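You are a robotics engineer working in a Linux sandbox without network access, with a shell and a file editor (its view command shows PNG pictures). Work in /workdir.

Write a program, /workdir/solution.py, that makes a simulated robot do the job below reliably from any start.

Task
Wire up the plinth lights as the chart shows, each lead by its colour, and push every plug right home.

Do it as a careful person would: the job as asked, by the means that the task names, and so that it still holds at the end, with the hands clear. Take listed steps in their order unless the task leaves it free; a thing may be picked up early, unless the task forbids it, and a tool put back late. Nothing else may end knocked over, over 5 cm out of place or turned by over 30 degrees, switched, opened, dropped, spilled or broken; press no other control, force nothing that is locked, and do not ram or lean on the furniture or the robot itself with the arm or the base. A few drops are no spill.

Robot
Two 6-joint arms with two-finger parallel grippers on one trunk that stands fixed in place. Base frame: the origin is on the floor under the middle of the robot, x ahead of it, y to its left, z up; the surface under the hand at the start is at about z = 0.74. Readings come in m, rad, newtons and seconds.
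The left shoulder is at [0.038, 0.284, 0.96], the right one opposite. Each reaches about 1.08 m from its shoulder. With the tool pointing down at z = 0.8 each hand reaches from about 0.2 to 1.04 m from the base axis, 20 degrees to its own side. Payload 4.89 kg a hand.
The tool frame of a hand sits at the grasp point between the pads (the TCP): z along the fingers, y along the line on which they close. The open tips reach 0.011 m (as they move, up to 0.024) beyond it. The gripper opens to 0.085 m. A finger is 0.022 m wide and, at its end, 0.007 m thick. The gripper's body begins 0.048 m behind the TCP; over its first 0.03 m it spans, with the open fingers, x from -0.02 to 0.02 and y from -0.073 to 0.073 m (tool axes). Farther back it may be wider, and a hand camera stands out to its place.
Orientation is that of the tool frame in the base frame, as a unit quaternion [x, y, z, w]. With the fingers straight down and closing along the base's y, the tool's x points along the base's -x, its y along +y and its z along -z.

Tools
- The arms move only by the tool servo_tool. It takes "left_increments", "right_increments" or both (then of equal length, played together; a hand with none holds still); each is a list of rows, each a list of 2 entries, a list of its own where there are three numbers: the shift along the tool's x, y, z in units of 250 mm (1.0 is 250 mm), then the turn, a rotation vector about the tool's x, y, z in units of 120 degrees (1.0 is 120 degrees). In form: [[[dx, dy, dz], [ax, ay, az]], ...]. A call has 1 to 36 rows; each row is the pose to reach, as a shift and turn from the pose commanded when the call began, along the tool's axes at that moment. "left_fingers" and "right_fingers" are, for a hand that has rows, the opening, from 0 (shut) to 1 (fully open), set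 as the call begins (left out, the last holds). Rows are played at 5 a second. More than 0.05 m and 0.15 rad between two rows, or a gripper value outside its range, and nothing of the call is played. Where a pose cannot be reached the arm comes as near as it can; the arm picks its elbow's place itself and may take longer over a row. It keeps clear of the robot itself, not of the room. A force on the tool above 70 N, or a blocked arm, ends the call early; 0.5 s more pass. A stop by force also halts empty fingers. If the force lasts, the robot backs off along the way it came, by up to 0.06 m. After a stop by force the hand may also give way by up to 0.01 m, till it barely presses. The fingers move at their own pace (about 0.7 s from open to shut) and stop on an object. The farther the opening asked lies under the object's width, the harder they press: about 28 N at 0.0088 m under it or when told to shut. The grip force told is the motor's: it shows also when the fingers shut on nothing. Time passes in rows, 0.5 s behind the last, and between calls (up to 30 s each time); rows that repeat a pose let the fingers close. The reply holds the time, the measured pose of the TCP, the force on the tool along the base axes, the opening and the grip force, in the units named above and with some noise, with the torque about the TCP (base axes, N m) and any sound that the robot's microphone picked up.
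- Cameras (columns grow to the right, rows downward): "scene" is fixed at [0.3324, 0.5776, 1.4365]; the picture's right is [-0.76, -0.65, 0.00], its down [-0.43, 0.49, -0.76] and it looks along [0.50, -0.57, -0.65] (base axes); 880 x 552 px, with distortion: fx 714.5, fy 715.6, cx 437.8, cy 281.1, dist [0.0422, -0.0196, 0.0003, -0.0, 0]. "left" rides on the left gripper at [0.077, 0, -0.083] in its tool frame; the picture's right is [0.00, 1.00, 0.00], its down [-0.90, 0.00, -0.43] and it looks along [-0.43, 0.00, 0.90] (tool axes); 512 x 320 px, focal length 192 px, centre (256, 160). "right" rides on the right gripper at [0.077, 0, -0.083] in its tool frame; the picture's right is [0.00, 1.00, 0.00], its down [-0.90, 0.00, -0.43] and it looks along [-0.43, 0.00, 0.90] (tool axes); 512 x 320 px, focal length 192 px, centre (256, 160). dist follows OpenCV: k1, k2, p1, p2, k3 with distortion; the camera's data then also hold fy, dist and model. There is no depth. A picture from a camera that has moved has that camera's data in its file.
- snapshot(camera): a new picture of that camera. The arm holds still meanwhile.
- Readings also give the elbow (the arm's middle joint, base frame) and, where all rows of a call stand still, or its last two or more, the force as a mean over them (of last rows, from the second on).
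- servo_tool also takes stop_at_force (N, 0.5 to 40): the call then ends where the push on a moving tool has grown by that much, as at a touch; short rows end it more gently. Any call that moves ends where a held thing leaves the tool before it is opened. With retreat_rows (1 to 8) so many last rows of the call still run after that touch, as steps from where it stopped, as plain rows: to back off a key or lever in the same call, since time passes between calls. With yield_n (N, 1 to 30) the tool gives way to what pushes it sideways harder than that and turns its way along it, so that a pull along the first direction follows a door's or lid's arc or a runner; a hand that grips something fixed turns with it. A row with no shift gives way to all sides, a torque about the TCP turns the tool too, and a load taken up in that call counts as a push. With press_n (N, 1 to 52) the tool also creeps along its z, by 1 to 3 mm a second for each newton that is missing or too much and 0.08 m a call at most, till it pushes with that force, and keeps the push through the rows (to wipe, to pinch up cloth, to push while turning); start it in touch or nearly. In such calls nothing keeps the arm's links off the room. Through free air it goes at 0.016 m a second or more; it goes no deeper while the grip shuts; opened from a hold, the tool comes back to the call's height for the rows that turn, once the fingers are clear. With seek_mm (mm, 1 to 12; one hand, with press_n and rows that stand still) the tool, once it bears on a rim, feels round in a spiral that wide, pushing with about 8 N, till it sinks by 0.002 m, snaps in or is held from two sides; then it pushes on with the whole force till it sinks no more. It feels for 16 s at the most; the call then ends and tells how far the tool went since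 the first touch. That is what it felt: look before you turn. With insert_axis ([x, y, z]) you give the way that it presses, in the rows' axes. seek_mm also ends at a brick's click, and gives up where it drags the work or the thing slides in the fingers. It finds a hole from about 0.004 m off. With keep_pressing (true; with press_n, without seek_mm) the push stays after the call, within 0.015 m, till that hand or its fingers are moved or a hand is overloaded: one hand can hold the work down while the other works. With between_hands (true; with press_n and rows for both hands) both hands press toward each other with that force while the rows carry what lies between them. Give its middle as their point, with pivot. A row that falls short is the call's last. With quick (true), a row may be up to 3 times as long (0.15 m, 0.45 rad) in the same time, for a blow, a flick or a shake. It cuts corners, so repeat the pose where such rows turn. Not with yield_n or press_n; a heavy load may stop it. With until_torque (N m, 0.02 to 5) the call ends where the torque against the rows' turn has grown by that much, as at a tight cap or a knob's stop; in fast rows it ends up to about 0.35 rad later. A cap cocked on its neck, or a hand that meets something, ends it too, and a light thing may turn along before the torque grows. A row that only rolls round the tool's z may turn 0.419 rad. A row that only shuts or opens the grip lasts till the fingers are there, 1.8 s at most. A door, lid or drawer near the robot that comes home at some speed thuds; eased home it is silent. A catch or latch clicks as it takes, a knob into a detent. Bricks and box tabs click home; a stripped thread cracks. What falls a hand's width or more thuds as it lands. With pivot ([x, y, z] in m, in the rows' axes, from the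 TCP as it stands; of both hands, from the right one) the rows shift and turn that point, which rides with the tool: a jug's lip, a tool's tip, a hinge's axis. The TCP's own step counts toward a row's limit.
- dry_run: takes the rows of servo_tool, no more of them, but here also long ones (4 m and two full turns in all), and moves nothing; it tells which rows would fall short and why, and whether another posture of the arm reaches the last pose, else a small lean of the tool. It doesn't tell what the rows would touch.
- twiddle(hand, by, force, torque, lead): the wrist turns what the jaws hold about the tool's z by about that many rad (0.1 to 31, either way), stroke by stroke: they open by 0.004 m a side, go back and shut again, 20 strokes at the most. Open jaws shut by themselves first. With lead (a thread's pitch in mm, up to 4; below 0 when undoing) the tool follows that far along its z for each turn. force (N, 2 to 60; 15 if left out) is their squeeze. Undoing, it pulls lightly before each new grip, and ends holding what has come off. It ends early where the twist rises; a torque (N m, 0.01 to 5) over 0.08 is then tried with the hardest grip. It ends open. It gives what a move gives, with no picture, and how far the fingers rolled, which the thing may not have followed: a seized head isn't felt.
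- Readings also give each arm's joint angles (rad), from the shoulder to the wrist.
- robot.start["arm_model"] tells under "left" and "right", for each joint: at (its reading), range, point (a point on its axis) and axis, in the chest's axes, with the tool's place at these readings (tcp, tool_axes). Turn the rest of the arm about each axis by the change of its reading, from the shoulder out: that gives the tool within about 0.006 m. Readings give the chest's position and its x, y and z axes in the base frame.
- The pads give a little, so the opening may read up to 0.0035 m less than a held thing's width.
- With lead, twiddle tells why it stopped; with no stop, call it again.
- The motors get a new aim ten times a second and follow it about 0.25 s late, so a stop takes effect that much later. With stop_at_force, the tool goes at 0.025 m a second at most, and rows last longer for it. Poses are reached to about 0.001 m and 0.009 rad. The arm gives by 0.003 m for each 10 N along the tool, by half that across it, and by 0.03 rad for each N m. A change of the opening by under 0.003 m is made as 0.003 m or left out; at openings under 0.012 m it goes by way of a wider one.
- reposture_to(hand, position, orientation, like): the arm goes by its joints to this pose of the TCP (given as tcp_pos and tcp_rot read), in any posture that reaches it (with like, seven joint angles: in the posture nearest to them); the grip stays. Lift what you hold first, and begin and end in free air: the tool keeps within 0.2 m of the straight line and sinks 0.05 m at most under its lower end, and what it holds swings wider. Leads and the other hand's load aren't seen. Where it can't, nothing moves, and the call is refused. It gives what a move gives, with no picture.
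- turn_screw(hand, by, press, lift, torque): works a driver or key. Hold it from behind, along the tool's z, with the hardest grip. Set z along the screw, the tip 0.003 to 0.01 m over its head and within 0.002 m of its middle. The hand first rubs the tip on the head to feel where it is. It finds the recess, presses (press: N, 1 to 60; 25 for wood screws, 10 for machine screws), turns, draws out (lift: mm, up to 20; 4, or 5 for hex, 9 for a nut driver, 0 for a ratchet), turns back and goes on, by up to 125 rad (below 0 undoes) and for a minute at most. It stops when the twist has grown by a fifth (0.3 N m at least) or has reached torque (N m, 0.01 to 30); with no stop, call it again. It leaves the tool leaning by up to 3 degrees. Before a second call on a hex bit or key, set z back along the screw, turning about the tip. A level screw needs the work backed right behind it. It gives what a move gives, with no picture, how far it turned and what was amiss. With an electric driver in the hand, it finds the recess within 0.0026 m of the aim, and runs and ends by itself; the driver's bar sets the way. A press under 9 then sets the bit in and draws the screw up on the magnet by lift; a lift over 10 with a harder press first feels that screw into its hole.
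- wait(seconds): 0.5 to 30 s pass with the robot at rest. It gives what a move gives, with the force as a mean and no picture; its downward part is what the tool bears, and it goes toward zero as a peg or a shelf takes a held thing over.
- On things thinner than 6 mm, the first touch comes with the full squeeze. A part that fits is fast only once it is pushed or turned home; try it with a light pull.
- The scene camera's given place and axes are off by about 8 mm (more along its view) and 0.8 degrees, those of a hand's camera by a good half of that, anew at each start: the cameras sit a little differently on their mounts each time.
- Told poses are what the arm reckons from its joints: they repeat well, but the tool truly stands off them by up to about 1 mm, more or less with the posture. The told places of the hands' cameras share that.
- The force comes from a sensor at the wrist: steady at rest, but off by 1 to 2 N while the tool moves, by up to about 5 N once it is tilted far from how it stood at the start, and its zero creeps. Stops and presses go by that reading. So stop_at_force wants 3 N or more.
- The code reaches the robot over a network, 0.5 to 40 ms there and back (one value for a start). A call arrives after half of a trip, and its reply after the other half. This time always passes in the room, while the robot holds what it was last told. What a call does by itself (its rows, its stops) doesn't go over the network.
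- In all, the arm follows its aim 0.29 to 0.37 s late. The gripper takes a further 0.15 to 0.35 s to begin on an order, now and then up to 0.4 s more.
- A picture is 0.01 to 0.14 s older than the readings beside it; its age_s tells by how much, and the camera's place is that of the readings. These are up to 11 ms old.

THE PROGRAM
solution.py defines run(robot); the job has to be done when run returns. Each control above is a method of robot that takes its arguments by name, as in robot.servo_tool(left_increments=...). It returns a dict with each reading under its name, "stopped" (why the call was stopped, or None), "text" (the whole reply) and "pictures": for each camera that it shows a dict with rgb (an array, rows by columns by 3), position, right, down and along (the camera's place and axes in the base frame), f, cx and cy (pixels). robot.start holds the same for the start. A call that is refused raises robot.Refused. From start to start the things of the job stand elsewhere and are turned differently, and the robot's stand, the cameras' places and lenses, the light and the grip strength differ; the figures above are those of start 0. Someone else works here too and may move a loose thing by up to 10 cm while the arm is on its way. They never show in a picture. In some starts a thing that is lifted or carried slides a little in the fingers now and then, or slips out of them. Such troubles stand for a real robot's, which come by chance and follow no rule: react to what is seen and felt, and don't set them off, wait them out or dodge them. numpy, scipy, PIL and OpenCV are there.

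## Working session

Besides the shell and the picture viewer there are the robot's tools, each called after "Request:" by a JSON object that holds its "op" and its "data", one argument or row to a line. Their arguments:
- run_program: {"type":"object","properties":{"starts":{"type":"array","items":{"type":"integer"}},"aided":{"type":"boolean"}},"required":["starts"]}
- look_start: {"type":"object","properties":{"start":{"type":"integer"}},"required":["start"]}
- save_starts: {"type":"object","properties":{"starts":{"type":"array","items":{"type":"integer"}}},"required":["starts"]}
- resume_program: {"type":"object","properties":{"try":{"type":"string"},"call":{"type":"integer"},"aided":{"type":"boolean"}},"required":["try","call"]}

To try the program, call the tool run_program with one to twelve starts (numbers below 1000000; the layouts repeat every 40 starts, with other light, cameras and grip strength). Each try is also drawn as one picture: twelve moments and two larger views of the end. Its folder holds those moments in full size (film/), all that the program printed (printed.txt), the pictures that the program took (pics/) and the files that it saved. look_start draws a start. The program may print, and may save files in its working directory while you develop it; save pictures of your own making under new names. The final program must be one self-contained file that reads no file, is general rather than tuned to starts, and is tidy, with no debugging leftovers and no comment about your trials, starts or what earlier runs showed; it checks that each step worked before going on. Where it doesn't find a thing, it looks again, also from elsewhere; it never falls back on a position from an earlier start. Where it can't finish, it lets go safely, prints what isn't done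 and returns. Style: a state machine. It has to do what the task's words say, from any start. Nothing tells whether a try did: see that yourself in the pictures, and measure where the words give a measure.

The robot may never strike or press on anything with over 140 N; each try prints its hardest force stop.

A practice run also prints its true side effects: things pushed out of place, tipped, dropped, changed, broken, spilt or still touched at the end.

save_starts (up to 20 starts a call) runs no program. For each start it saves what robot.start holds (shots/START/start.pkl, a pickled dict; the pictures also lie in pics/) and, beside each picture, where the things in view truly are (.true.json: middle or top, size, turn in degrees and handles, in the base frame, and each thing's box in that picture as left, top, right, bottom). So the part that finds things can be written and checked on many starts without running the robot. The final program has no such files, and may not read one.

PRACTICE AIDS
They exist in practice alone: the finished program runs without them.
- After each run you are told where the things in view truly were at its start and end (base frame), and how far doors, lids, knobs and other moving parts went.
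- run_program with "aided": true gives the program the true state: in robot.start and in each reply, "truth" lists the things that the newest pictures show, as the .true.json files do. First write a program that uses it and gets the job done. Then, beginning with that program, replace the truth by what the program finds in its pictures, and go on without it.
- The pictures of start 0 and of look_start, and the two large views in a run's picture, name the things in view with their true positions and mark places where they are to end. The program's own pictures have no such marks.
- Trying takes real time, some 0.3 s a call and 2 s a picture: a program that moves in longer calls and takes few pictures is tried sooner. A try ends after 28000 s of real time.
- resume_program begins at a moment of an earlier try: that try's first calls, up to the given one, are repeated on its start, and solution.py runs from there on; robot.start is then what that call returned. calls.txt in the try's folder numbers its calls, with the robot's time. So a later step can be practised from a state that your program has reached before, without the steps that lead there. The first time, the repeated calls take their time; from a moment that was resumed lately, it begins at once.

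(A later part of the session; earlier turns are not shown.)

```bash
cd /workdir && wc -l src/*.py && cat src/f_job.py
```

```text
  320 src/a_head.py
  274 src/b_plugs.py
  156 src/c_arms.py
  128 src/d_grasp.py
  228 src/e_order.py
  412 src/f_job.py
   38 src/x_collect.py
   63 src/x_debug.py
   17 src/x_resume.py
   29 src/x_seek.py
 1665 total


# ---------------------------------------------------------------- the state machine

class State(Enum):
    FIND_ROW = auto()
    CALIBRATE = auto()
    SURVEY = auto()
    CHOOSE = auto()
    TUG = auto()
    INSPECT = auto()
    GRASP = auto()
    CARRY = auto()
    PUT_DOWN = auto()
    ENTER = auto()
    PUSH = auto()
    RESEAT = auto()
    PULL_OUT = auto()
    RELEASE = auto()
    VERIFY = auto()
    FINISH = auto()
    DONE = auto()


CARRY_Z = 0.06  # of a held plug
TRAVEL_Z = 0.11  # of the empty tool
LOOSE_OPENING = 0.024


class Wiring:
    """Each state is a method of the same name that returns the next state."""

    def __init__(self, robot):
        self.rig = Rig(robot)
        self.left, self.right = (self.rig.arms[name] for name in HANDS)
        self.empty = set(SOCKETS)
        self.unsnapped = set()  # sockets whose plug is in, but wasn't heard to snap home
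        self.suspect = set()  # sockets whose plug may have been pulled since it went home
        self.tested = set()  # suspects that have been pushed once more
        self.tries = Counter()  # of each step, for each socket
        self.misses = Counter()  # failures to take up each socket's plug since it was last drawn out
        self.vain_looks = 0
        self.layout = None
        self.errand = None

    def run(self):
        state = State.FIND_ROW
        while state is not State.DONE:
            try:
                state = getattr(self, state.name.lower())()
            except self.rig.robot.Refused as refusal:
                print(f"The robot refused a move: {refusal}")
                state = State.DONE if state is State.FINISH else State.FINISH
        for socket in sorted(self.empty | self.unsnapped):
            print(f"Not done: the {COLOUR_FOR[socket]} plug is not home in {socket}.")

    @property
    def filled(self):
        return [socket for socket in SOCKETS if socket not in self.empty]

    def may_try(self, step, socket=None, limit=3):
        self.tries[step, socket] += 1
        return self.tries[step, socket] <= limit

    # ------------------------------------------------------------ looking round

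    def find_row(self):
        """Find the row of boxes: in the first pictures, else from other places."""
        if not self.may_try(State.FIND_ROW, limit=4):
            print("The row of boxes was not found.")
            return State.FINISH
        again = self.tries[State.FIND_ROW, None] - 1
        if again:
            self.left.bench = self.right.bench = self.left.seat = self.right.seat = level_pose(0, 0, 0, 0)
            self.rig.move_all({arm: [tool_pose(0.6 + 0.03 * again, (0.3 - 0.03 * again) * arm.side, TABLE_Z + 0.3, 0, 0.1)]
                               for arm in (self.left, self.right)}, rest=3)
        quality, rough = locate_row([self.rig.look(arm) if again else View(self.rig.robot.start["pictures"][arm.name])
                                     for arm in (self.left, self.right)])
        if quality < 0.45:
            return State.FIND_ROW
        self.left.bench = self.right.bench = rough
        return State.CALIBRATE

    def calibrate(self):
        """Sight the sockets from five sides with each hand's camera."""
        views = {self.left: [], self.right: []}
        aside = 0.012 * (self.tries[State.FIND_ROW, None] - 1)
        for x, y, z, yaw, lean in ((-0.05, 0.05, 0.09, 0, 0.35), (-0.045, 0, 0.09, 0.55, 0.35), (-0.04, -0.04, 0.085, 0, 0.7),
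                                   (-0.045, 0, 0.09, -0.55, 0.35), (-0.085, -0.02, 0.075, 0, 0.05)):
            self.rig.move_all({arm: [tool_pose(x, y + middle + aside, z, yaw, lean)]
                               for arm, middle in ((self.left, 0.15), (self.right, -0.22))}, rest=3)
            for arm in views:
                views[arm].append(self.rig.look(arm))
        results = {arm: calibrate(views[arm], arm.bench) for arm in views}
        if None in results.values():
            return State.FIND_ROW
        for arm, result in results.items():
            arm.bench, arm.seat = result
        return State.SURVEY

    def look_from(self, stations, x, z, lean):
        """Pictures of both hands from pairs of places along the row."""
        views = []
        for places in stations:
            self.rig.move_all({arm: [arm.within_reach(tool_pose(x, y, z, 0, lean))]
                               for arm, y in zip((self.left, self.right), places)}, opening=MAX_OPENING, rest=3)
            views += [self.rig.look(self.left), self.rig.look(self.right)]
        return views

    def survey(self):
        """See how the leads lie; where a plug isn't found, look again from elsewhere."""
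        ahead, aside, lower = ((0, 0, 0), (0.05, 0.06, 0.03), (-0.03, -0.06, 0.02))[self.vain_looks % 3]
        views = self.look_from(np.array([(0.07, -0.35), (0.27, -0.14)]) + aside, ahead - 0.1, 0.21 - lower, -0.1)
        self.layout = Layout(Plan(views, (-0.3, 0.0), (-0.5, 0.4), self.filled), self.empty)
        if self.layout.missing():
            self.vain_looks += 1
            if self.vain_looks % 3:
                return State.SURVEY
        self.vain_looks = 0
        return State.CHOOSE

    # ------------------------------------------------------------ choosing what to do next

    def choose(self):
        """Part leads that are hooked together, else take the plug that is best done first."""
        layout = self.layout
        self.errand = layout.unlinking()
        if self.errand and self.may_try(State.PUT_DOWN) and self.pick_arm():
            return State.INSPECT
        for colour in layout.missing():
            if colour in layout.lines:
                line = layout.lines[colour]
                self.errand = Errand(colour, layout.wanted[colour][0], on_table(line[-1], line[-1] - line[-8]))
                if self.pick_tug():
                    return State.TUG
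        errands = [errand for colour in CHART for errand in errands_for(colour, layout.loose[colour], layout.wanted[colour])]
        costs = [cost + 0.4 * self.tries[State.INSPECT, errand.socket] ** 2
                 for errand, cost in zip(errands, rank_errands(layout, errands))]
        for k in np.argsort(costs):
            self.errand = errand = errands[k]
            hindered = self.misses[errand.socket] >= 2 or layout.too_short(errand) or not self.pick_arm()
            if hindered and self.pick_tug():
                return State.TUG
            if self.pick_arm() and self.may_try(State.INSPECT, errand.socket, limit=7):
                return State.INSPECT
        return State.VERIFY

    def arms_for(self, y):
        """Both arms, the one on the side of this place first."""
        return sorted(self.rig.arms.values(), key=lambda arm: -arm.side * (y + arm.bench.p[1]))

    def pick_arm(self):
        """Give the errand the arm and the least lean that reach both of its ends."""
        errand = self.errand
        goal = errand.spot or seated(errand.socket, -0.01)
        for lean, arm in itertools.product(LEANS, self.arms_for((errand.plug.p[1] + goal.p[1]) / 2)):
            grasp = tips_pose(errand.plug, lean)
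            if (arm.reaches(grasp.shifted([0.005, 0, 0]), tips_pose(goal, lean))
                    and clears_boxes(grasp.shifted([0.002, 0, 0]), 0.022)):
                errand.arm, errand.lean = arm, lean
                return True
        return False

    def pick_tug(self):
        """Give the errand a way to draw its plug out by the cord."""
        errand = self.errand
        if not self.may_try(State.TUG, errand.socket, limit=5):
            return False
        for places in plan_tugs(self.layout, errand):
            for lean, arm in itertools.product((0.0, 0.15), self.arms_for(places[0].p[1])):
                poses = [tips_pose(place, lean, 0.002, height=0.0005) for place in places]
                if arm.reaches(*poses) and all(clears_boxes(pose, LOOSE_OPENING) for pose in poses):
                    errand.arm, errand.tug = arm, poses
                    return True
        return False

    # ------------------------------------------------------------ taking a plug up

    def hover(self, pose, **options):
        """Bring the errand's arm to the pose, with the other one out of the way."""
        other = self.rig.other(self.errand.arm)
        self.rig.move_all({self.errand.arm: [pose], other: [tool_pose(-0.15, 0.45 * other.side, 0.25)]}, rest=3, **options)

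    def close_on(self, poses, opening, width):
        """Go down along the poses and shut the fingers if nothing wider lies between them."""
        rig, arm = self.rig, self.errand.arm
        rig.move(arm, poses[0].at_height(TRAVEL_Z - 0.01), poses[0].at_height(poses[0].p[2] + 0.05), opening=opening, rest=3)
        rig.move(arm, *poses, step=0.004, stop_at_force=6)
        distance, angle = arm.pose.gap(poses[-1])
        if distance > 0.004 or angle > 0.08:
            return False
        rig.move(arm, arm.target, opening=width + 0.002, rest=3)
        if arm.squeeze > 5:
            return False
        rig.move(arm, arm.target, opening=0.0, rest=4)
        return True

    def strained(self):
        """A cord has been pulled taut: the plugs nearby have to be tried again."""
        near = {socket for socket in self.filled if abs(SOCKETS[socket][0] - self.errand.arm.pose.p[1]) < 0.28}
        self.suspect |= near
        self.tested -= near

    def tug(self):
        """Draw a plug that can't be got at into the open, by its cord."""
        errand, rig = self.errand, self.rig
        arm, (first, last) = errand.arm, errand.tug
        self.hover(first.at_height(TRAVEL_Z), opening=0.018)
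        if self.close_on([first], 0.018, 0.005) and arm.opening > 0.0008:
            self.misses[errand.socket] = 0
            if rig.move(arm, arm.target.at_height(last.p[2]), last, step=0.004, stop_at_force=7):
                self.strained()
            rig.look(arm)
        return State.RELEASE

    def inspect(self):
        """Look at the plug from close by, and find a way for the fingers to it."""
        errand = self.errand
        arm, (x, y, _) = errand.arm, errand.plug.p
        self.misses[errand.socket] += 1
        views = []
        for ahead, aside, lean in ((0.02, 0.06 * arm.side, 0.25), (0.02, -0.06 * arm.side, 0.25), (0.06, 0.0, 0.0)):
            self.hover(arm.within_reach(tool_pose(x + ahead, y + aside, TRAVEL_Z + 0.01 * (x > -0.08), 0, lean)))
            views.append(self.rig.look(arm))
        found = Plan(views, (x - 0.05, min(x + 0.05, 0)), (y - 0.05, y + 0.05), self.filled).plugs(errand.colour, 2)
        found = [plug for score, plug in found if score > 0.5 and np.linalg.norm(plug.p - errand.plug.p) < 0.03]
        if not found:
            return State.SURVEY
        errand.plug, _ = fit_plug(views, errand.colour, found[0])
        self.rig.move(arm, tips_pose(errand.plug, errand.lean, height=0.07), rest=3)
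        views.append(self.rig.look(arm))
        classify(views[-1])
        _, misfit = fit_plug(views[-1:], errand.colour, errand.plug)
        self.misfit = misfit
        if misfit > 0.35 and self.tries[State.INSPECT, errand.socket] < 2:
            return State.RELEASE
        errand.plug, _ = fit_plug(views, errand.colour, errand.plug)
        obstacles = obstacles_near(views, errand.colour, errand.plug)
        errand.approach = plan_approach(arm, errand.colour, errand.plug, errand.lean, obstacles, self.filled)
        if errand.approach is None:
            self.misses[errand.socket] += 1
            return State.RELEASE
        return State.GRASP

    def holding(self):
        return abs(self.errand.arm.opening - BODY_WIDTH[self.errand.colour] + 0.0002) < 0.0008

    def take_hold(self):
        """Grip the errand's plug, and note how it sits in the hand."""
        errand = self.errand
        if not (self.close_on(errand.approach.poses, errand.approach.opening, BODY_WIDTH[errand.colour]) and self.holding()):
            return False
        errand.held = Pose((errand.arm.pose.inverse() @ errand.plug).p * [1, 0, 1], tool_axes(0, errand.lean).T)
        self.rig.snapped = False
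        self.rig.look(errand.arm)
        return True

    def grasp(self):
        return State.CARRY if self.take_hold() else State.RELEASE

    def move_plug(self, *poses, **options):
        """Move the held plug through these poses. Returns why it stopped early, or None."""
        return self.rig.move(self.errand.arm, *(pose @ self.errand.held.inverse() for pose in poses), **options)

    @property
    def plug(self):
        return self.errand.arm.pose @ self.errand.held

    def carry(self):
        """Carry the plug to its socket or spot; where the cord catches, take it back the way it came."""
        errand = self.errand
        start = self.plug @ level_pose(-errand.approach.back_out, 0, 0.002, 0)
        lifted = Pose(np.array([min(start.p[0], -0.06), start.p[1], CARRY_Z]), start.R)
        goal = (errand.spot or seated(errand.socket, 0.046)).at_height(CARRY_Z)
        caught = self.move_plug(start, start.shifted([0, 0, 0.018]), lifted, goal, step=0.005, stop_at_force=6)
        self.rig.look(errand.arm)
        if not self.holding():
            return State.RELEASE
        if caught:
            self.strained()
            self.misses[errand.socket] += 1
            self.move_plug(*([lifted] if self.plug.p[2] > CARRY_Z - 0.005 else []), start, step=0.005, stop_at_force=6)
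            return State.RELEASE
        self.misses[errand.socket] = 0
        return State.PUT_DOWN if errand.spot else State.ENTER

    def put_down(self):
        """Lay the held plug on a free spot of the table."""
        errand = self.errand
        spot = errand.spot or self.layout.free_spot(errand.colour, errand.socket)
        away = self.plug.shifted([min(-0.06 - self.plug.p[0], 0), 0, 0])
        self.move_plug(away, spot.at_height(CARRY_Z), spot, step=0.005, stop_at_force=4)
        return State.RELEASE

    # ------------------------------------------------------------ plugging it in

    def depth(self):
        """How far the held plug's pin is inside the box."""
        return self.plug.carry([BODY_LENGTH / 2 + PIN_LENGTH[self.errand.colour], 0, 0])[0]

    def enter(self):
        """Touch the box above the socket to learn where the pin ends, then feel the pin into the socket."""
        errand, rig = self.errand, self.rig
        arm, pin = errand.arm, PIN_LENGTH[errand.colour]
        above = seated(errand.socket, pin + 0.01).shifted([0, 0, 0.014])
        self.move_plug(above, step=0.005, stop_at_force=6)
        touched = self.move_plug(above.shifted([0.02, 0, 0]), step=0.001, stop_at_force=3, in_touch=True)
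        error = self.depth()
        rig.look(arm)
        rig.move(arm, arm.pose.shifted([-0.005, 0, 0]), step=0.005)
        if not self.holding():
            return State.RELEASE
        if not touched or not -0.008 < error < 0.007:
            return State.PUT_DOWN
        errand.held = errand.held.shifted(-error * errand.held.R[:, 0])
        before = seated(errand.socket, pin + 0.004)
        rig.settle(arm, before @ errand.held.inverse())
        self.move_plug(before.shifted([0.009, 0, 0]), step=0.001, stop_at_force=7, in_touch=True)
        if self.depth() < 0.002:
            rig.move(arm, arm.target, in_touch=True, press_n=10, seek_mm=7, insert_axis=arm.target.R[0].tolist())
        if not self.holding():
            return State.RELEASE
        return State.PUSH if self.depth() > 0.002 else State.PUT_DOWN

    def push(self):
        """Push the plug straight in, harder and harder, until it snaps home."""
        errand, rig = self.errand, self.rig
        arm, socket = errand.arm, errand.socket
        for force in (22, 32, 40) if socket in self.empty else (22, 32):
            ahead = arm.target.shifted([PIN_LENGTH[errand.colour] - self.depth() + 0.016, 0, 0])
            rig.move(arm, ahead, step=0.001, rest=0, stop_at_force=force, in_touch=True)
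            if rig.snapped:
                self.unsnapped.discard(socket)
                break
        rig.look(arm)
        if socket in self.unsnapped:
            return State.PULL_OUT
        if socket in self.empty and not rig.snapped:
            self.unsnapped.add(socket)
        self.empty.discard(socket)
        return State.RELEASE

    def reseat(self):
        """Take a new hold of a plug that is in its socket, to push it once more."""
        socket = min(self.unsnapped or self.suspect)
        self.errand = errand = Errand(COLOUR_FOR[socket], socket, seated(socket))
        if not (self.may_try(State.RESEAT, socket, limit=6) and self.pick_arm()):
            self.suspect.discard(socket)
            self.tested.add(socket)
            return State.FINISH if self.unsnapped else State.VERIFY
        along = (-0.006, -0.003, -0.009)[(self.tries[State.RESEAT, socket] - 1) % 3]
        errand.approach = Approach([tips_pose(errand.plug, errand.lean, along)], BODY_WIDTH[errand.colour] + 0.008)
        self.hover(errand.approach.poses[0].at_height(TRAVEL_Z + 0.01), opening=errand.approach.opening)
        gripped = self.take_hold()
        if gripped or errand.arm.opening < 0.009:
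            self.suspect.discard(socket)
            self.tested.add(socket)
        if errand.arm.opening < 0.009:
            self.unsnapped.discard(socket)
            self.empty.add(socket)
        return State.PUSH if gripped else State.RELEASE

    def pull_out(self):
        """Draw out a plug that won't snap home, as when a cord is caught on its pin."""
        errand, rig = self.errand, self.rig
        arm = errand.arm
        rig.move(arm, arm.pose)
        if rig.move(arm, arm.pose.shifted([-0.03, 0, 0]), step=0.001, stop_at_force=40, in_touch=True) or not self.holding():
            return State.RELEASE
        self.unsnapped.discard(errand.socket)
        self.empty.add(errand.socket)
        return State.PUT_DOWN

    def release(self):
        """Open the fingers and lift them clear."""
        arm = self.errand.arm
        self.rig.move(arm, arm.target, opening=LOOSE_OPENING, rest=4)
        if not self.rig.lift_clear(arm, TRAVEL_Z):
            print("A cord holds the fingers.")
            return State.FINISH
        if self.unsnapped:
            return State.RESEAT
        return State.SURVEY if self.empty else State.VERIFY

    # ------------------------------------------------------------ ending

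    def verify(self):
        """See that every plug still stands right home; push again where that is in doubt."""
        if not self.suspect:
            views = self.look_from(((0.275, -0.06), (0.145, -0.18), (0.065, -0.3)), 0.03, 0.13, 0.1)
            gaps = {}
            for socket in self.filled:
                view = min(views, key=lambda view: abs(view.pose.p[1] - SOCKETS[socket][0]))
                classify(view)
                plug, misfit = fit_plug([view], COLOUR_FOR[socket], seated(socket))
                gaps[socket] = seated(socket).p[0] - plug.p[0] if misfit < 0.3 else np.inf
                self.gaps = getattr(self, "gaps", []) + [(socket, round(1000 * (seated(socket).p[0] - plug.p[0]), 1), round(misfit, 2))]
            usual = np.clip(np.median(list(gaps.values()) + [0.0]), -0.001, 0.001)
            self.suspect = {socket for socket, gap in gaps.items() if gap > usual + 0.0011} - self.tested
        return State.RESEAT if self.suspect else State.FINISH

    def finish(self):
        """Leave both hands open and well above the work."""
        for arm in (self.left, self.right):
            if arm.opening < LOOSE_OPENING - 0.002:
                self.rig.move(arm, arm.target, opening=LOOSE_OPENING, rest=4)
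            self.rig.lift_clear(arm, 0.2)
        return State.DONE


def run(robot):
    Wiring(robot).run()
```

```bash
cd /workdir && cat src/e_order.py src/d_grasp.py
```

```text
# ---------------------------------------------------------------- how the leads lie

def cord_end(plug):
    return plug.carry([-BODY_LENGTH / 2 - SLEEVE_LENGTH, 0, 0])[:2]


def on_table(place, direction):
    return level_pose(*place, BODY_HEIGHT / 2, np.arctan2(direction[1], direction[0]))


@dataclass
class Errand:
    """One plug on its way to a socket, or to a better spot on the table."""
    colour: str
    socket: str
    plug: Pose
    spot: Pose = None
    arm: Arm = None
    lean: float = 0.0
    approach: Approach = None
    held: Pose = None  # the plug in the tool frame
    tug: list = None  # the tool's poses, where the plug first has to be drawn out by its cord


@dataclass
class Crossing:
    index: int  # along the lead's line
    other: str
    on_top: bool


class Layout:
    """Where the leads lie: their loose plugs, their lines and how these cross."""

    def __init__(self, plan, empty):
        self.plan = plan
        self.wanted = {colour: [name for name in sockets if name in empty] for colour, sockets in CHART.items()}
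        self.loose, self.lines = {}, {}
        for colour, sockets in CHART.items():
            wanted = self.wanted[colour]
            self.loose[colour] = [plug for score, plug in plan.plugs(colour, len(wanted)) if score > 0.5] if wanted else []
            ends = [cord_end(seated(name)) for name in sockets if name not in wanted] + [plug.p for plug in self.loose[colour]]
            line = plan.trace(colour, *ends) if ends else []
            if len(line) > 20:
                self.lines[colour] = line
        self.crossings = {colour: [] for colour in CHART}
        for first, second in itertools.combinations(self.lines, 2):
            for i, j, on_top in plan.crossings(self.lines[first], self.lines[second]):
                self.crossings[first].append(Crossing(i, second, on_top))
                self.crossings[second].append(Crossing(j, first, not on_top))

    def missing(self):
        return [colour for colour in CHART if len(self.loose[colour]) < len(self.wanted[colour])]

    def lies_on(self, upper, lower):
        return any(crossing.on_top and crossing.other == lower for crossing in self.crossings[upper])

    def from_plug(self, colour, plug):
        """The lead's line and its crossings, both in their order from this plug on."""
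        line, crossings = self.lines.get(colour, plug.p[None, :2]), self.crossings[colour]
        if np.linalg.norm(line[0] - plug.p[:2]) > np.linalg.norm(line[-1] - plug.p[:2]):
            line, crossings = line[::-1], [Crossing(len(line) - 1 - c.index, c.other, c.on_top) for c in crossings]
        return line, sorted(crossings, key=lambda crossing: crossing.index)

    def others(self, colour):
        return [line for name, line in self.lines.items() if name != colour]

    def room(self, colour, places):
        """How far these places are from the other leads."""
        return cKDTree(np.vstack(self.others(colour) + [[1.0, 0.0]])).query(places)[0]

    def awkwardness(self, colour, places):
        """How badly a plug would lie at these places: near other leads, the boxes or an edge."""
        x, y = np.moveaxis(places, -1, 0)
        return (2 * ramp(self.room(colour, places), 0.035, 0.012)
                + 5 * (ramp(x, -0.085, -0.04) + ramp(x, -0.18, -0.23) + ramp(y, 0.33, 0.38) + ramp(y, -0.42, -0.47)))

    def free_spot(self, colour, socket):
        """A place to lay a plug down before its socket."""
        places = grid(np.arange(-0.13, -0.06, 0.005), np.arange(-0.05, 0.05, 0.005), 0)[..., :2].reshape(-1, 2)
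        costs = self.awkwardness(colour, places + socket_point(socket)[:2]) + 10 * np.linalg.norm(places, axis=1)
        return on_table(places[costs.argmin()] + socket_point(socket)[:2], (1, 0))

    def too_short(self, errand):
        """Whether the cord, held under a lead that is plugged in, wouldn't reach over it to the socket."""
        line, crossings = self.from_plug(errand.colour, errand.plug)
        held = [line[c.index] for c in crossings if not c.on_top and len(self.wanted[c.other]) < 2]
        ends = [cord_end(seated(name)) for name in CHART[errand.colour]]
        return len(self.wanted[errand.colour]) == 1 and any(
            np.linalg.norm(place - ends, axis=1).sum() > CORD_LENGTH[errand.colour] + 0.045 for place in held)

    def unlinking(self):
        """An errand that parts two loose leads which are hooked into each other, or None."""
        options = []
        for colour in CHART:
            for plug in self.loose[colour]:
                line, crossings = self.from_plug(colour, plug)
                under = [c for c in crossings if not c.on_top and self.wanted[c.other] and self.lies_on(colour, c.other)]
                if not under or not any(c.other == under[0].other and c.index < under[0].index for c in crossings):
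                    continue
                pivot = line[under[0].index]
                for heading, share in itertools.product(np.radians(np.arange(-70, 71, 5)), (1.0, 0.85)):
                    direction = np.array([np.cos(heading), np.sin(heading)])
                    way = pivot + np.outer(np.linspace(0.012, share * under[0].index * LINK + 0.02, 9), direction)
                    place = way[-1] - 0.02 * direction
                    if not intersections(way, self.lines[under[0].other]):
                        cost = (self.awkwardness(colour, place) + sum(len(intersections(way, other)) for other in self.others(colour))
                                + 5 * np.linalg.norm(place - plug.p[:2]) + 2 * (1 - share) + 0.3 * abs(heading))
                        options.append((cost, len(options), Errand(colour, None, plug, on_table(place, direction))))
        return min(options)[2] if options else None


# ---------------------------------------------------------------- drawing a plug out by its cord

def dragged(line, goals):
    """How a stretch of cord comes to lie when its first point is drawn to each of the goals."""
    lines = np.repeat(line[None], len(goals), axis=0)
    links = np.linalg.norm(np.diff(line, axis=0), axis=1)
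    for share in np.linspace(0, 1, 16):
        lines[:, 0] = line[0] + share * (goals - line[0])
        for k, link in enumerate(links):
            step = lines[:, k + 1] - lines[:, k]
            lines[:, k + 1] = lines[:, k] + step * np.minimum(1, link / np.linalg.norm(step, axis=1))[:, None]
    return lines


def plan_tugs(layout, errand):
    """Ways to draw the plug into the open by its cord, the best first: the grip's place before and after."""
    colour, options = errand.colour, []
    line, _ = layout.from_plug(colour, errand.plug)
    swerves, lengths = np.array(list(itertools.product(np.radians(np.arange(-60, 61, 20)), (0.04, 0.06, 0.085, 0.11, 0.14)))).T
    for k in range(24, len(line) - 30, 4):
        rest = np.delete(line, np.s_[k - 15:k + 16], axis=0)
        room = min(layout.room(colour, line[k]), np.linalg.norm(rest - line[k], axis=1).min())
        if room < 0.019 or not TABLE_FRONT + 0.01 < line[k, 0] < -0.07 or layout.plan.at(layout.plan.maps[colour], line[k:k + 1]) < 0.3:
            continue
        course = on_table(line[k], line[k + 4] - line[k - 4]).heading
        goals = line[k] + lengths[:, None] * np.column_stack([np.cos(course + swerves), np.sin(course + swerves)])
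        for swerve, length, goal, stretch in zip(swerves, lengths, goals, dragged(line[k::-4], goals)):
            slack = (len(line) - k) * LINK - np.linalg.norm(goal - line[-1])
            if (slack < 0.02 or not (TABLE_FRONT < goal[0] < -0.07 and -0.45 < goal[1] < 0.37)
                    or layout.room(colour, np.linspace(line[k], goal, 12)).min() < 0.012):
                continue
            plug = on_table(stretch[-1], stretch[-1] - stretch[-4])
            cost = (layout.awkwardness(colour, plug.p[:2]) + 3 * ramp(abs(plug.heading), 0.8, 2.4)
                    + sum(len(intersections(stretch, other)) for other in layout.others(colour))
                    + 6 * abs(plug.p[1] - SOCKETS[errand.socket][0]) + 2 * ramp(room, 0.03, 0.019)
                    + 3 * length + 3 * k * LINK + 0.3 * abs(swerve))
            yaw = wrap(2 * (course + swerve / 4)) / 2 - swerve / 4
            options.append((cost, len(options), level_pose(*line[k], BODY_HEIGHT / 2, yaw),
                            level_pose(*goal, BODY_HEIGHT / 2 + 0.008, yaw + swerve / 2)))
    return [option[2:] for option in sorted(options)]


# ---------------------------------------------------------------- choosing the order

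def cord_path(colour, first, second):
    """How a cord would run between two plugs, seen from above."""
    ends = [cord_end(first), cord_end(second)]
    t = np.linspace(0, 1, 60)[:, None]
    for reach in np.arange(0.02, 0.3, 0.005):
        inner = [end - reach * plug.R[:2, 0] for end, plug in zip(ends, (first, second))]
        path = (1 - t) ** 3 * ends[0] + 3 * t * (1 - t) * ((1 - t) * inner[0] + t * inner[1]) + t ** 3 * ends[1]
        if np.linalg.norm(np.diff(path, axis=0), axis=1).sum() > CORD_LENGTH[colour]:
            break
    return np.vstack([first.p[:2], path, second.p[:2]])


def cover_cost(path, errand):
    """How much a cord that hangs from a socket would be in the way of the errand."""
    place, goal = errand.plug.p[:2], SOCKETS[errand.socket][0]
    cost = ramp(np.linalg.norm(path - place, axis=1).min(), 0.032, 0.01) * (1 + 3 * ramp(place[0], -0.085, -0.05))
    if cv2.pointPolygonTest(path.astype(np.float32), tuple(place), False) > 0:
        cost += ramp(max(path[:, 1].min() - goal, goal - path[:, 1].max()), -0.01, 0.15) * 1.5
    return float(cost)


def crowding(points, plug):
    """How much of something lies where the fingers have to go round the plug."""
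    along, across, _ = plug.inverse().carry(points).T
    return float(np.clip((np.sum((np.abs(along + 0.002) < 0.013) & (np.abs(across) < 0.018)) - 10) / 40, 0, 2))


def errands_for(colour, plugs, sockets):
    """Pair plugs with sockets so that the lead doesn't cross itself."""
    if len(plugs) == 2:
        forward = plugs[0].R[:, 0] + plugs[1].R[:, 0] + [0.5, 0, 0]
        plugs = sorted(plugs, key=lambda plug: np.cross(plug.p, forward)[2])
    elif plugs:
        sockets = sorted(sockets, key=lambda name: abs(SOCKETS[name][0] - plugs[0].p[1]))
    return [Errand(colour, socket, plug) for plug, socket in zip(plugs, sockets)]


def hindrances(layout, errands, colour):
    """For each set of this lead's errands done (as bits), what it adds to the cost of each errand."""
    own = [k for k, errand in enumerate(errands) if errand.colour == colour]
    points, table = layout.plan.points(colour), {}
    for done in itertools.chain(*(itertools.combinations(own, count) for count in range(len(own) + 1))):
        ends = {name: seated(name) for name in CHART[colour]}
        ends.update({errands[k].socket: errands[k].plug for k in own if k not in done})
        path = cord_path(colour, *ends.values())
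        to_do = len(own) - len(done)
        costs = []
        for errand in errands:
            if errand.colour == colour:
                after = {**ends, errand.socket: seated(errand.socket)}
                left, right = (after[name].p[1] for name in CHART[colour])
                strain = ramp(left - right, CORD_LENGTH[colour] - 0.09, CORD_LENGTH[colour])
                costs.append(0.0 if to_do < 2 else 1.2 * ramp(left - right, 0.06, -0.02) + strain)
            else:
                burden = 3.0 * (to_do > 0 and layout.lies_on(colour, errand.colour))
                in_the_way = crowding(points, errand.plug) if to_do == 2 else cover_cost(path, errand)
                costs.append(burden + in_the_way + 0.6 * (to_do == 1))
        table[sum(1 << k for k in done)] = np.array(costs)
    return sum(1 << k for k in own), table


def rank_errands(layout, errands):
    """What all the errands would cost, in their best order, with each of them done first."""
    tables = [hindrances(layout, errands, colour) for colour in {errand.colour for errand in errands}]
    rest, totals = np.zeros(1 << len(errands)), []
    for done in range(len(rest) - 2, -1, -1):
        costs = sum(table[done & bits] for bits, table in tables)
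        totals = [np.inf if done >> k & 1 else cost + rest[done | 1 << k] for k, cost in enumerate(costs)]
        rest[done] = min(totals)
    return totals


# ---------------------------------------------------------------- planning a grasp

def relief(views, colour, centre):
    """The places round the centre where this lead lies: x, y, height and radius of each."""
    step = 0.0015
    span, heights = np.arange(-56, 57) * step, np.arange(0, 0.056, 0.002)
    cells = np.concatenate([grid(span, span, z) for z in heights]) + [*centre[:2], 0]
    evidence, weight = 0.3 * np.log(0.05), 0.3
    for view in views:
        own = solid_map(view, colour) * (ramp(view.contrast, 0.75, 0.55) if colour == "black" else 1)
        known = view.sample(view.usable * (1 - other_leads(view, colour) * (1 - own)), cells)
        evidence = evidence + known * np.log(view.sample(cv2.GaussianBlur(own, (0, 0), 0.9), cells) + 0.05)
        weight = weight + known
    score = (np.exp(evidence / weight) * (weight > 2.0)).reshape(len(heights), len(span), len(span))
    there = score.max(axis=0) > 0.42
    smooth = ndimage.gaussian_filter(score, (0.5, 1, 1))
    peak = np.maximum(smooth - 0.85 * smooth.max(axis=0), 1e-9)
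    height = np.tensordot(heights, peak, 1) / peak.sum(axis=0)
    thick = cv2.morphologyEx(ndimage.binary_fill_holes(there).astype(np.uint8) if colour == "black" else there.astype(np.uint8),
                             cv2.MORPH_OPEN, cv2.getStructuringElement(cv2.MORPH_ELLIPSE, (8, 8))) > 0
    radius = np.where(thick, BODY_HEIGHT / 2, 0.002)
    return np.column_stack([cells[:len(span)][there][:, :2], np.maximum(height, radius)[there], radius[there]])


def obstacles_near(views, colour, plug):
    """Cords and other plugs round the plug: x, y, height and radius of each point."""
    found = []
    for name in CHART:
        points = relief(views, name, plug.p)
        along, across, _ = np.abs(plug.inverse().carry(points[:, :3]) + [0.002, 0, 0]).T
        beside = across - BODY_WIDTH[colour] / 2
        if name == colour:
            behind = (plug.inverse().carry(points[:, :3])[:, 0] < 0) & (across < 0.007) & (points[:, 2] < 0.013)
            points = points[~((along < 0.036) & (beside < 0.005) | behind)]
        elif name in NEUTRAL:  # the plug's own shadow and its bright pin
            points = points[~((along < 0.032) & (beside < 0.004) & (points[:, 2] < 0.0065))]
        found.append(points)
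    return np.concatenate(found)


def hand_points(opening):
    """Points on the outside of the gripper and its camera, in the tool frame."""
    half = opening / 2
    sections = [(TIP_REACH, 0.011, half + 0.007), (-0.012, 0.012, half + 0.011), (-0.022, 0.016, half + 0.03),
                (-0.035, 0.02, 0.055), (-0.048, 0.02, 0.066), (-0.08, 0.038, 0.066)]
    points = [[x * a, y * b, z] for z, x, y in sections for a in (-1, 1) for b in (-1, -0.5, 0, 0.5, 1)]
    return np.array(points + [[0.085 + x, y, -0.09 + z] for x, y, z in itertools.product((-0.025, 0.025), repeat=3)])


def clears_boxes(pose, opening):
    x, _, z = pose.carry(hand_points(opening)).T
    return not np.any((x > -0.002) & (z < BOX_HEIGHT + 0.003) | (x > 0.01) & (z < 0.088) | (x > 0.08))


def tips_pose(plug, lean, along=0.0, across=0.0, height=0.0015):
    """The tool's pose at a plug, with the fingers' lowest corners that high above its underside."""
    frame = plug.shifted([0, 0, -BODY_HEIGHT / 2])
    axes = frame.R @ tool_axes(0.0, lean)
    tips = frame.carry([along - 0.002, across, height + FINGER_WIDTH / 2 * abs(np.sin(lean))])
    return Pose(tips - TIP_REACH * axes[:, 2], axes)


@dataclass
class Approach:
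    """The way of the open fingers: down at the first pose, then on through the others."""
    poses: list
    opening: float
    back_out: float = 0.0  # how far the plug has to be drawn back from under a cord before it is lifted


ABOVE_PLUG = BODY_HEIGHT + 0.0025


def approach_routes():
    """Routes of the finger tips to the plug, as (along, across, height), with a cost for each.

    Where a cord is in the way the fingers come down next to it and push it aside: over the
    plug if the cord hangs high, else along the table from before or behind the plug.
    """
    for height, shift in itertools.product((0.0015, 0.005), (0.0, -0.003, -0.006, 0.002)):
        end, cost = (shift, 0.0, height), 200 * abs(shift) + 150 * (height - 0.0015)
        yield [end], cost
        if shift in (0.0, -0.003):
            for along, across in itertools.product((-0.03, -0.015, 0, 0.015, 0.03), np.arange(-6, 7) * 0.0075):
                yield [(along, across, ABOVE_PLUG), (shift, 0.0, ABOVE_PLUG), end], cost + 0.6 + 15 * np.hypot(along, across)
        if shift == 0.0:
            for along in (-0.06, -0.05, -0.04, -0.03, -0.02, -0.01, 0.01, 0.02, 0.03):
                yield [(along, 0.0, height), end], cost + 0.6 + 15 * abs(along)
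            for along, across in itertools.product((0.044, 0.056), np.arange(-6, 7) * 0.0075):
                yield [(along, across, height), (along, 0.0, height), end], cost + 0.6 + 15 * (along + abs(across))


def plan_approach(arm, colour, plug, lean, obstacles, filled):
    """The way down round the plug that disturbs the least, or None."""
    frame = plug.shifted([0, 0, -BODY_HEIGHT / 2]).inverse()
    points, radius = frame.carry(obstacles[:, :3]), obstacles[:, 3]
    fixed = frame.carry(np.array([seated(name).carry([x, y, 0.0065]) for name in filled for y in (-0.009, 0.009)
                                  for x in np.arange(-0.034, 0.015, 0.008)]).reshape(-1, 3))
    stiffness = np.where(radius > 0.003, 3.0, 0.3) + (points[:, 2] > 0.018) * 5 * np.exp((obstacles[:, 0] + 0.055) / 0.012)

    def within(items, place, reach):
        lag = 0.5 * lean * items[:, 2]
        return ((np.abs(items[:, 0] - place[0] + 0.002 + lag) < FINGER_WIDTH / 2 + 0.0015 + lag)
                & (np.abs(items[:, 1] - place[1]) < reach))

    on_nose = within(points, (0.022, 0.0), BODY_WIDTH[colour] / 2) & (points[:, 2] > 0.008)
    options = []
    for (route, cost), room in itertools.product(approach_routes(), (0.009, 0.006)):
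        reach = (BODY_WIDTH[colour] + room) / 2 + FINGER_THICKNESS + 0.0005
        level = route[0][2]
        tall = points[:, 2] + radius > level + 0.001
        places = [a + (np.array(b) - a) * share for a, b in zip(route, route[1:]) for share in (0.25, 0.5, 0.75, 1)]
        if any(within(fixed, place, reach + 0.002).any() for place in [route[0]] + places):
            continue
        landed_on = tall & within(points, route[0], reach + 0.002 * (len(route) > 1))
        swept = tall & np.any([within(points, place, reach) for place in places] or [landed_on], axis=0)
        pinched = (within(points, route[-1], reach) & (points[:, 2] + radius > route[-1][2] + 0.001)
                   & (points[:, 2] < level + 0.002))
        cost += 0.15 * np.sum(landed_on | pinched) + 0.02 * stiffness[swept].sum() + 100 * (0.009 - room)
        back_out = 0.035 - min(route[0][0], 0) if np.sum(on_nose | swept & (route[0][0] < -0.005)) > 4 else 0.0
        options.append((cost + 25 * back_out, len(options), route, BODY_WIDTH[colour] + room, back_out))
    for _, _, route, opening, back_out in sorted(options):
        poses = [tips_pose(plug, lean, *place) for place in route]
        if arm.reaches(*poses) and all(clears_boxes(pose, opening) for pose in poses):
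            return Approach(poses, opening, back_out)
    return None
```

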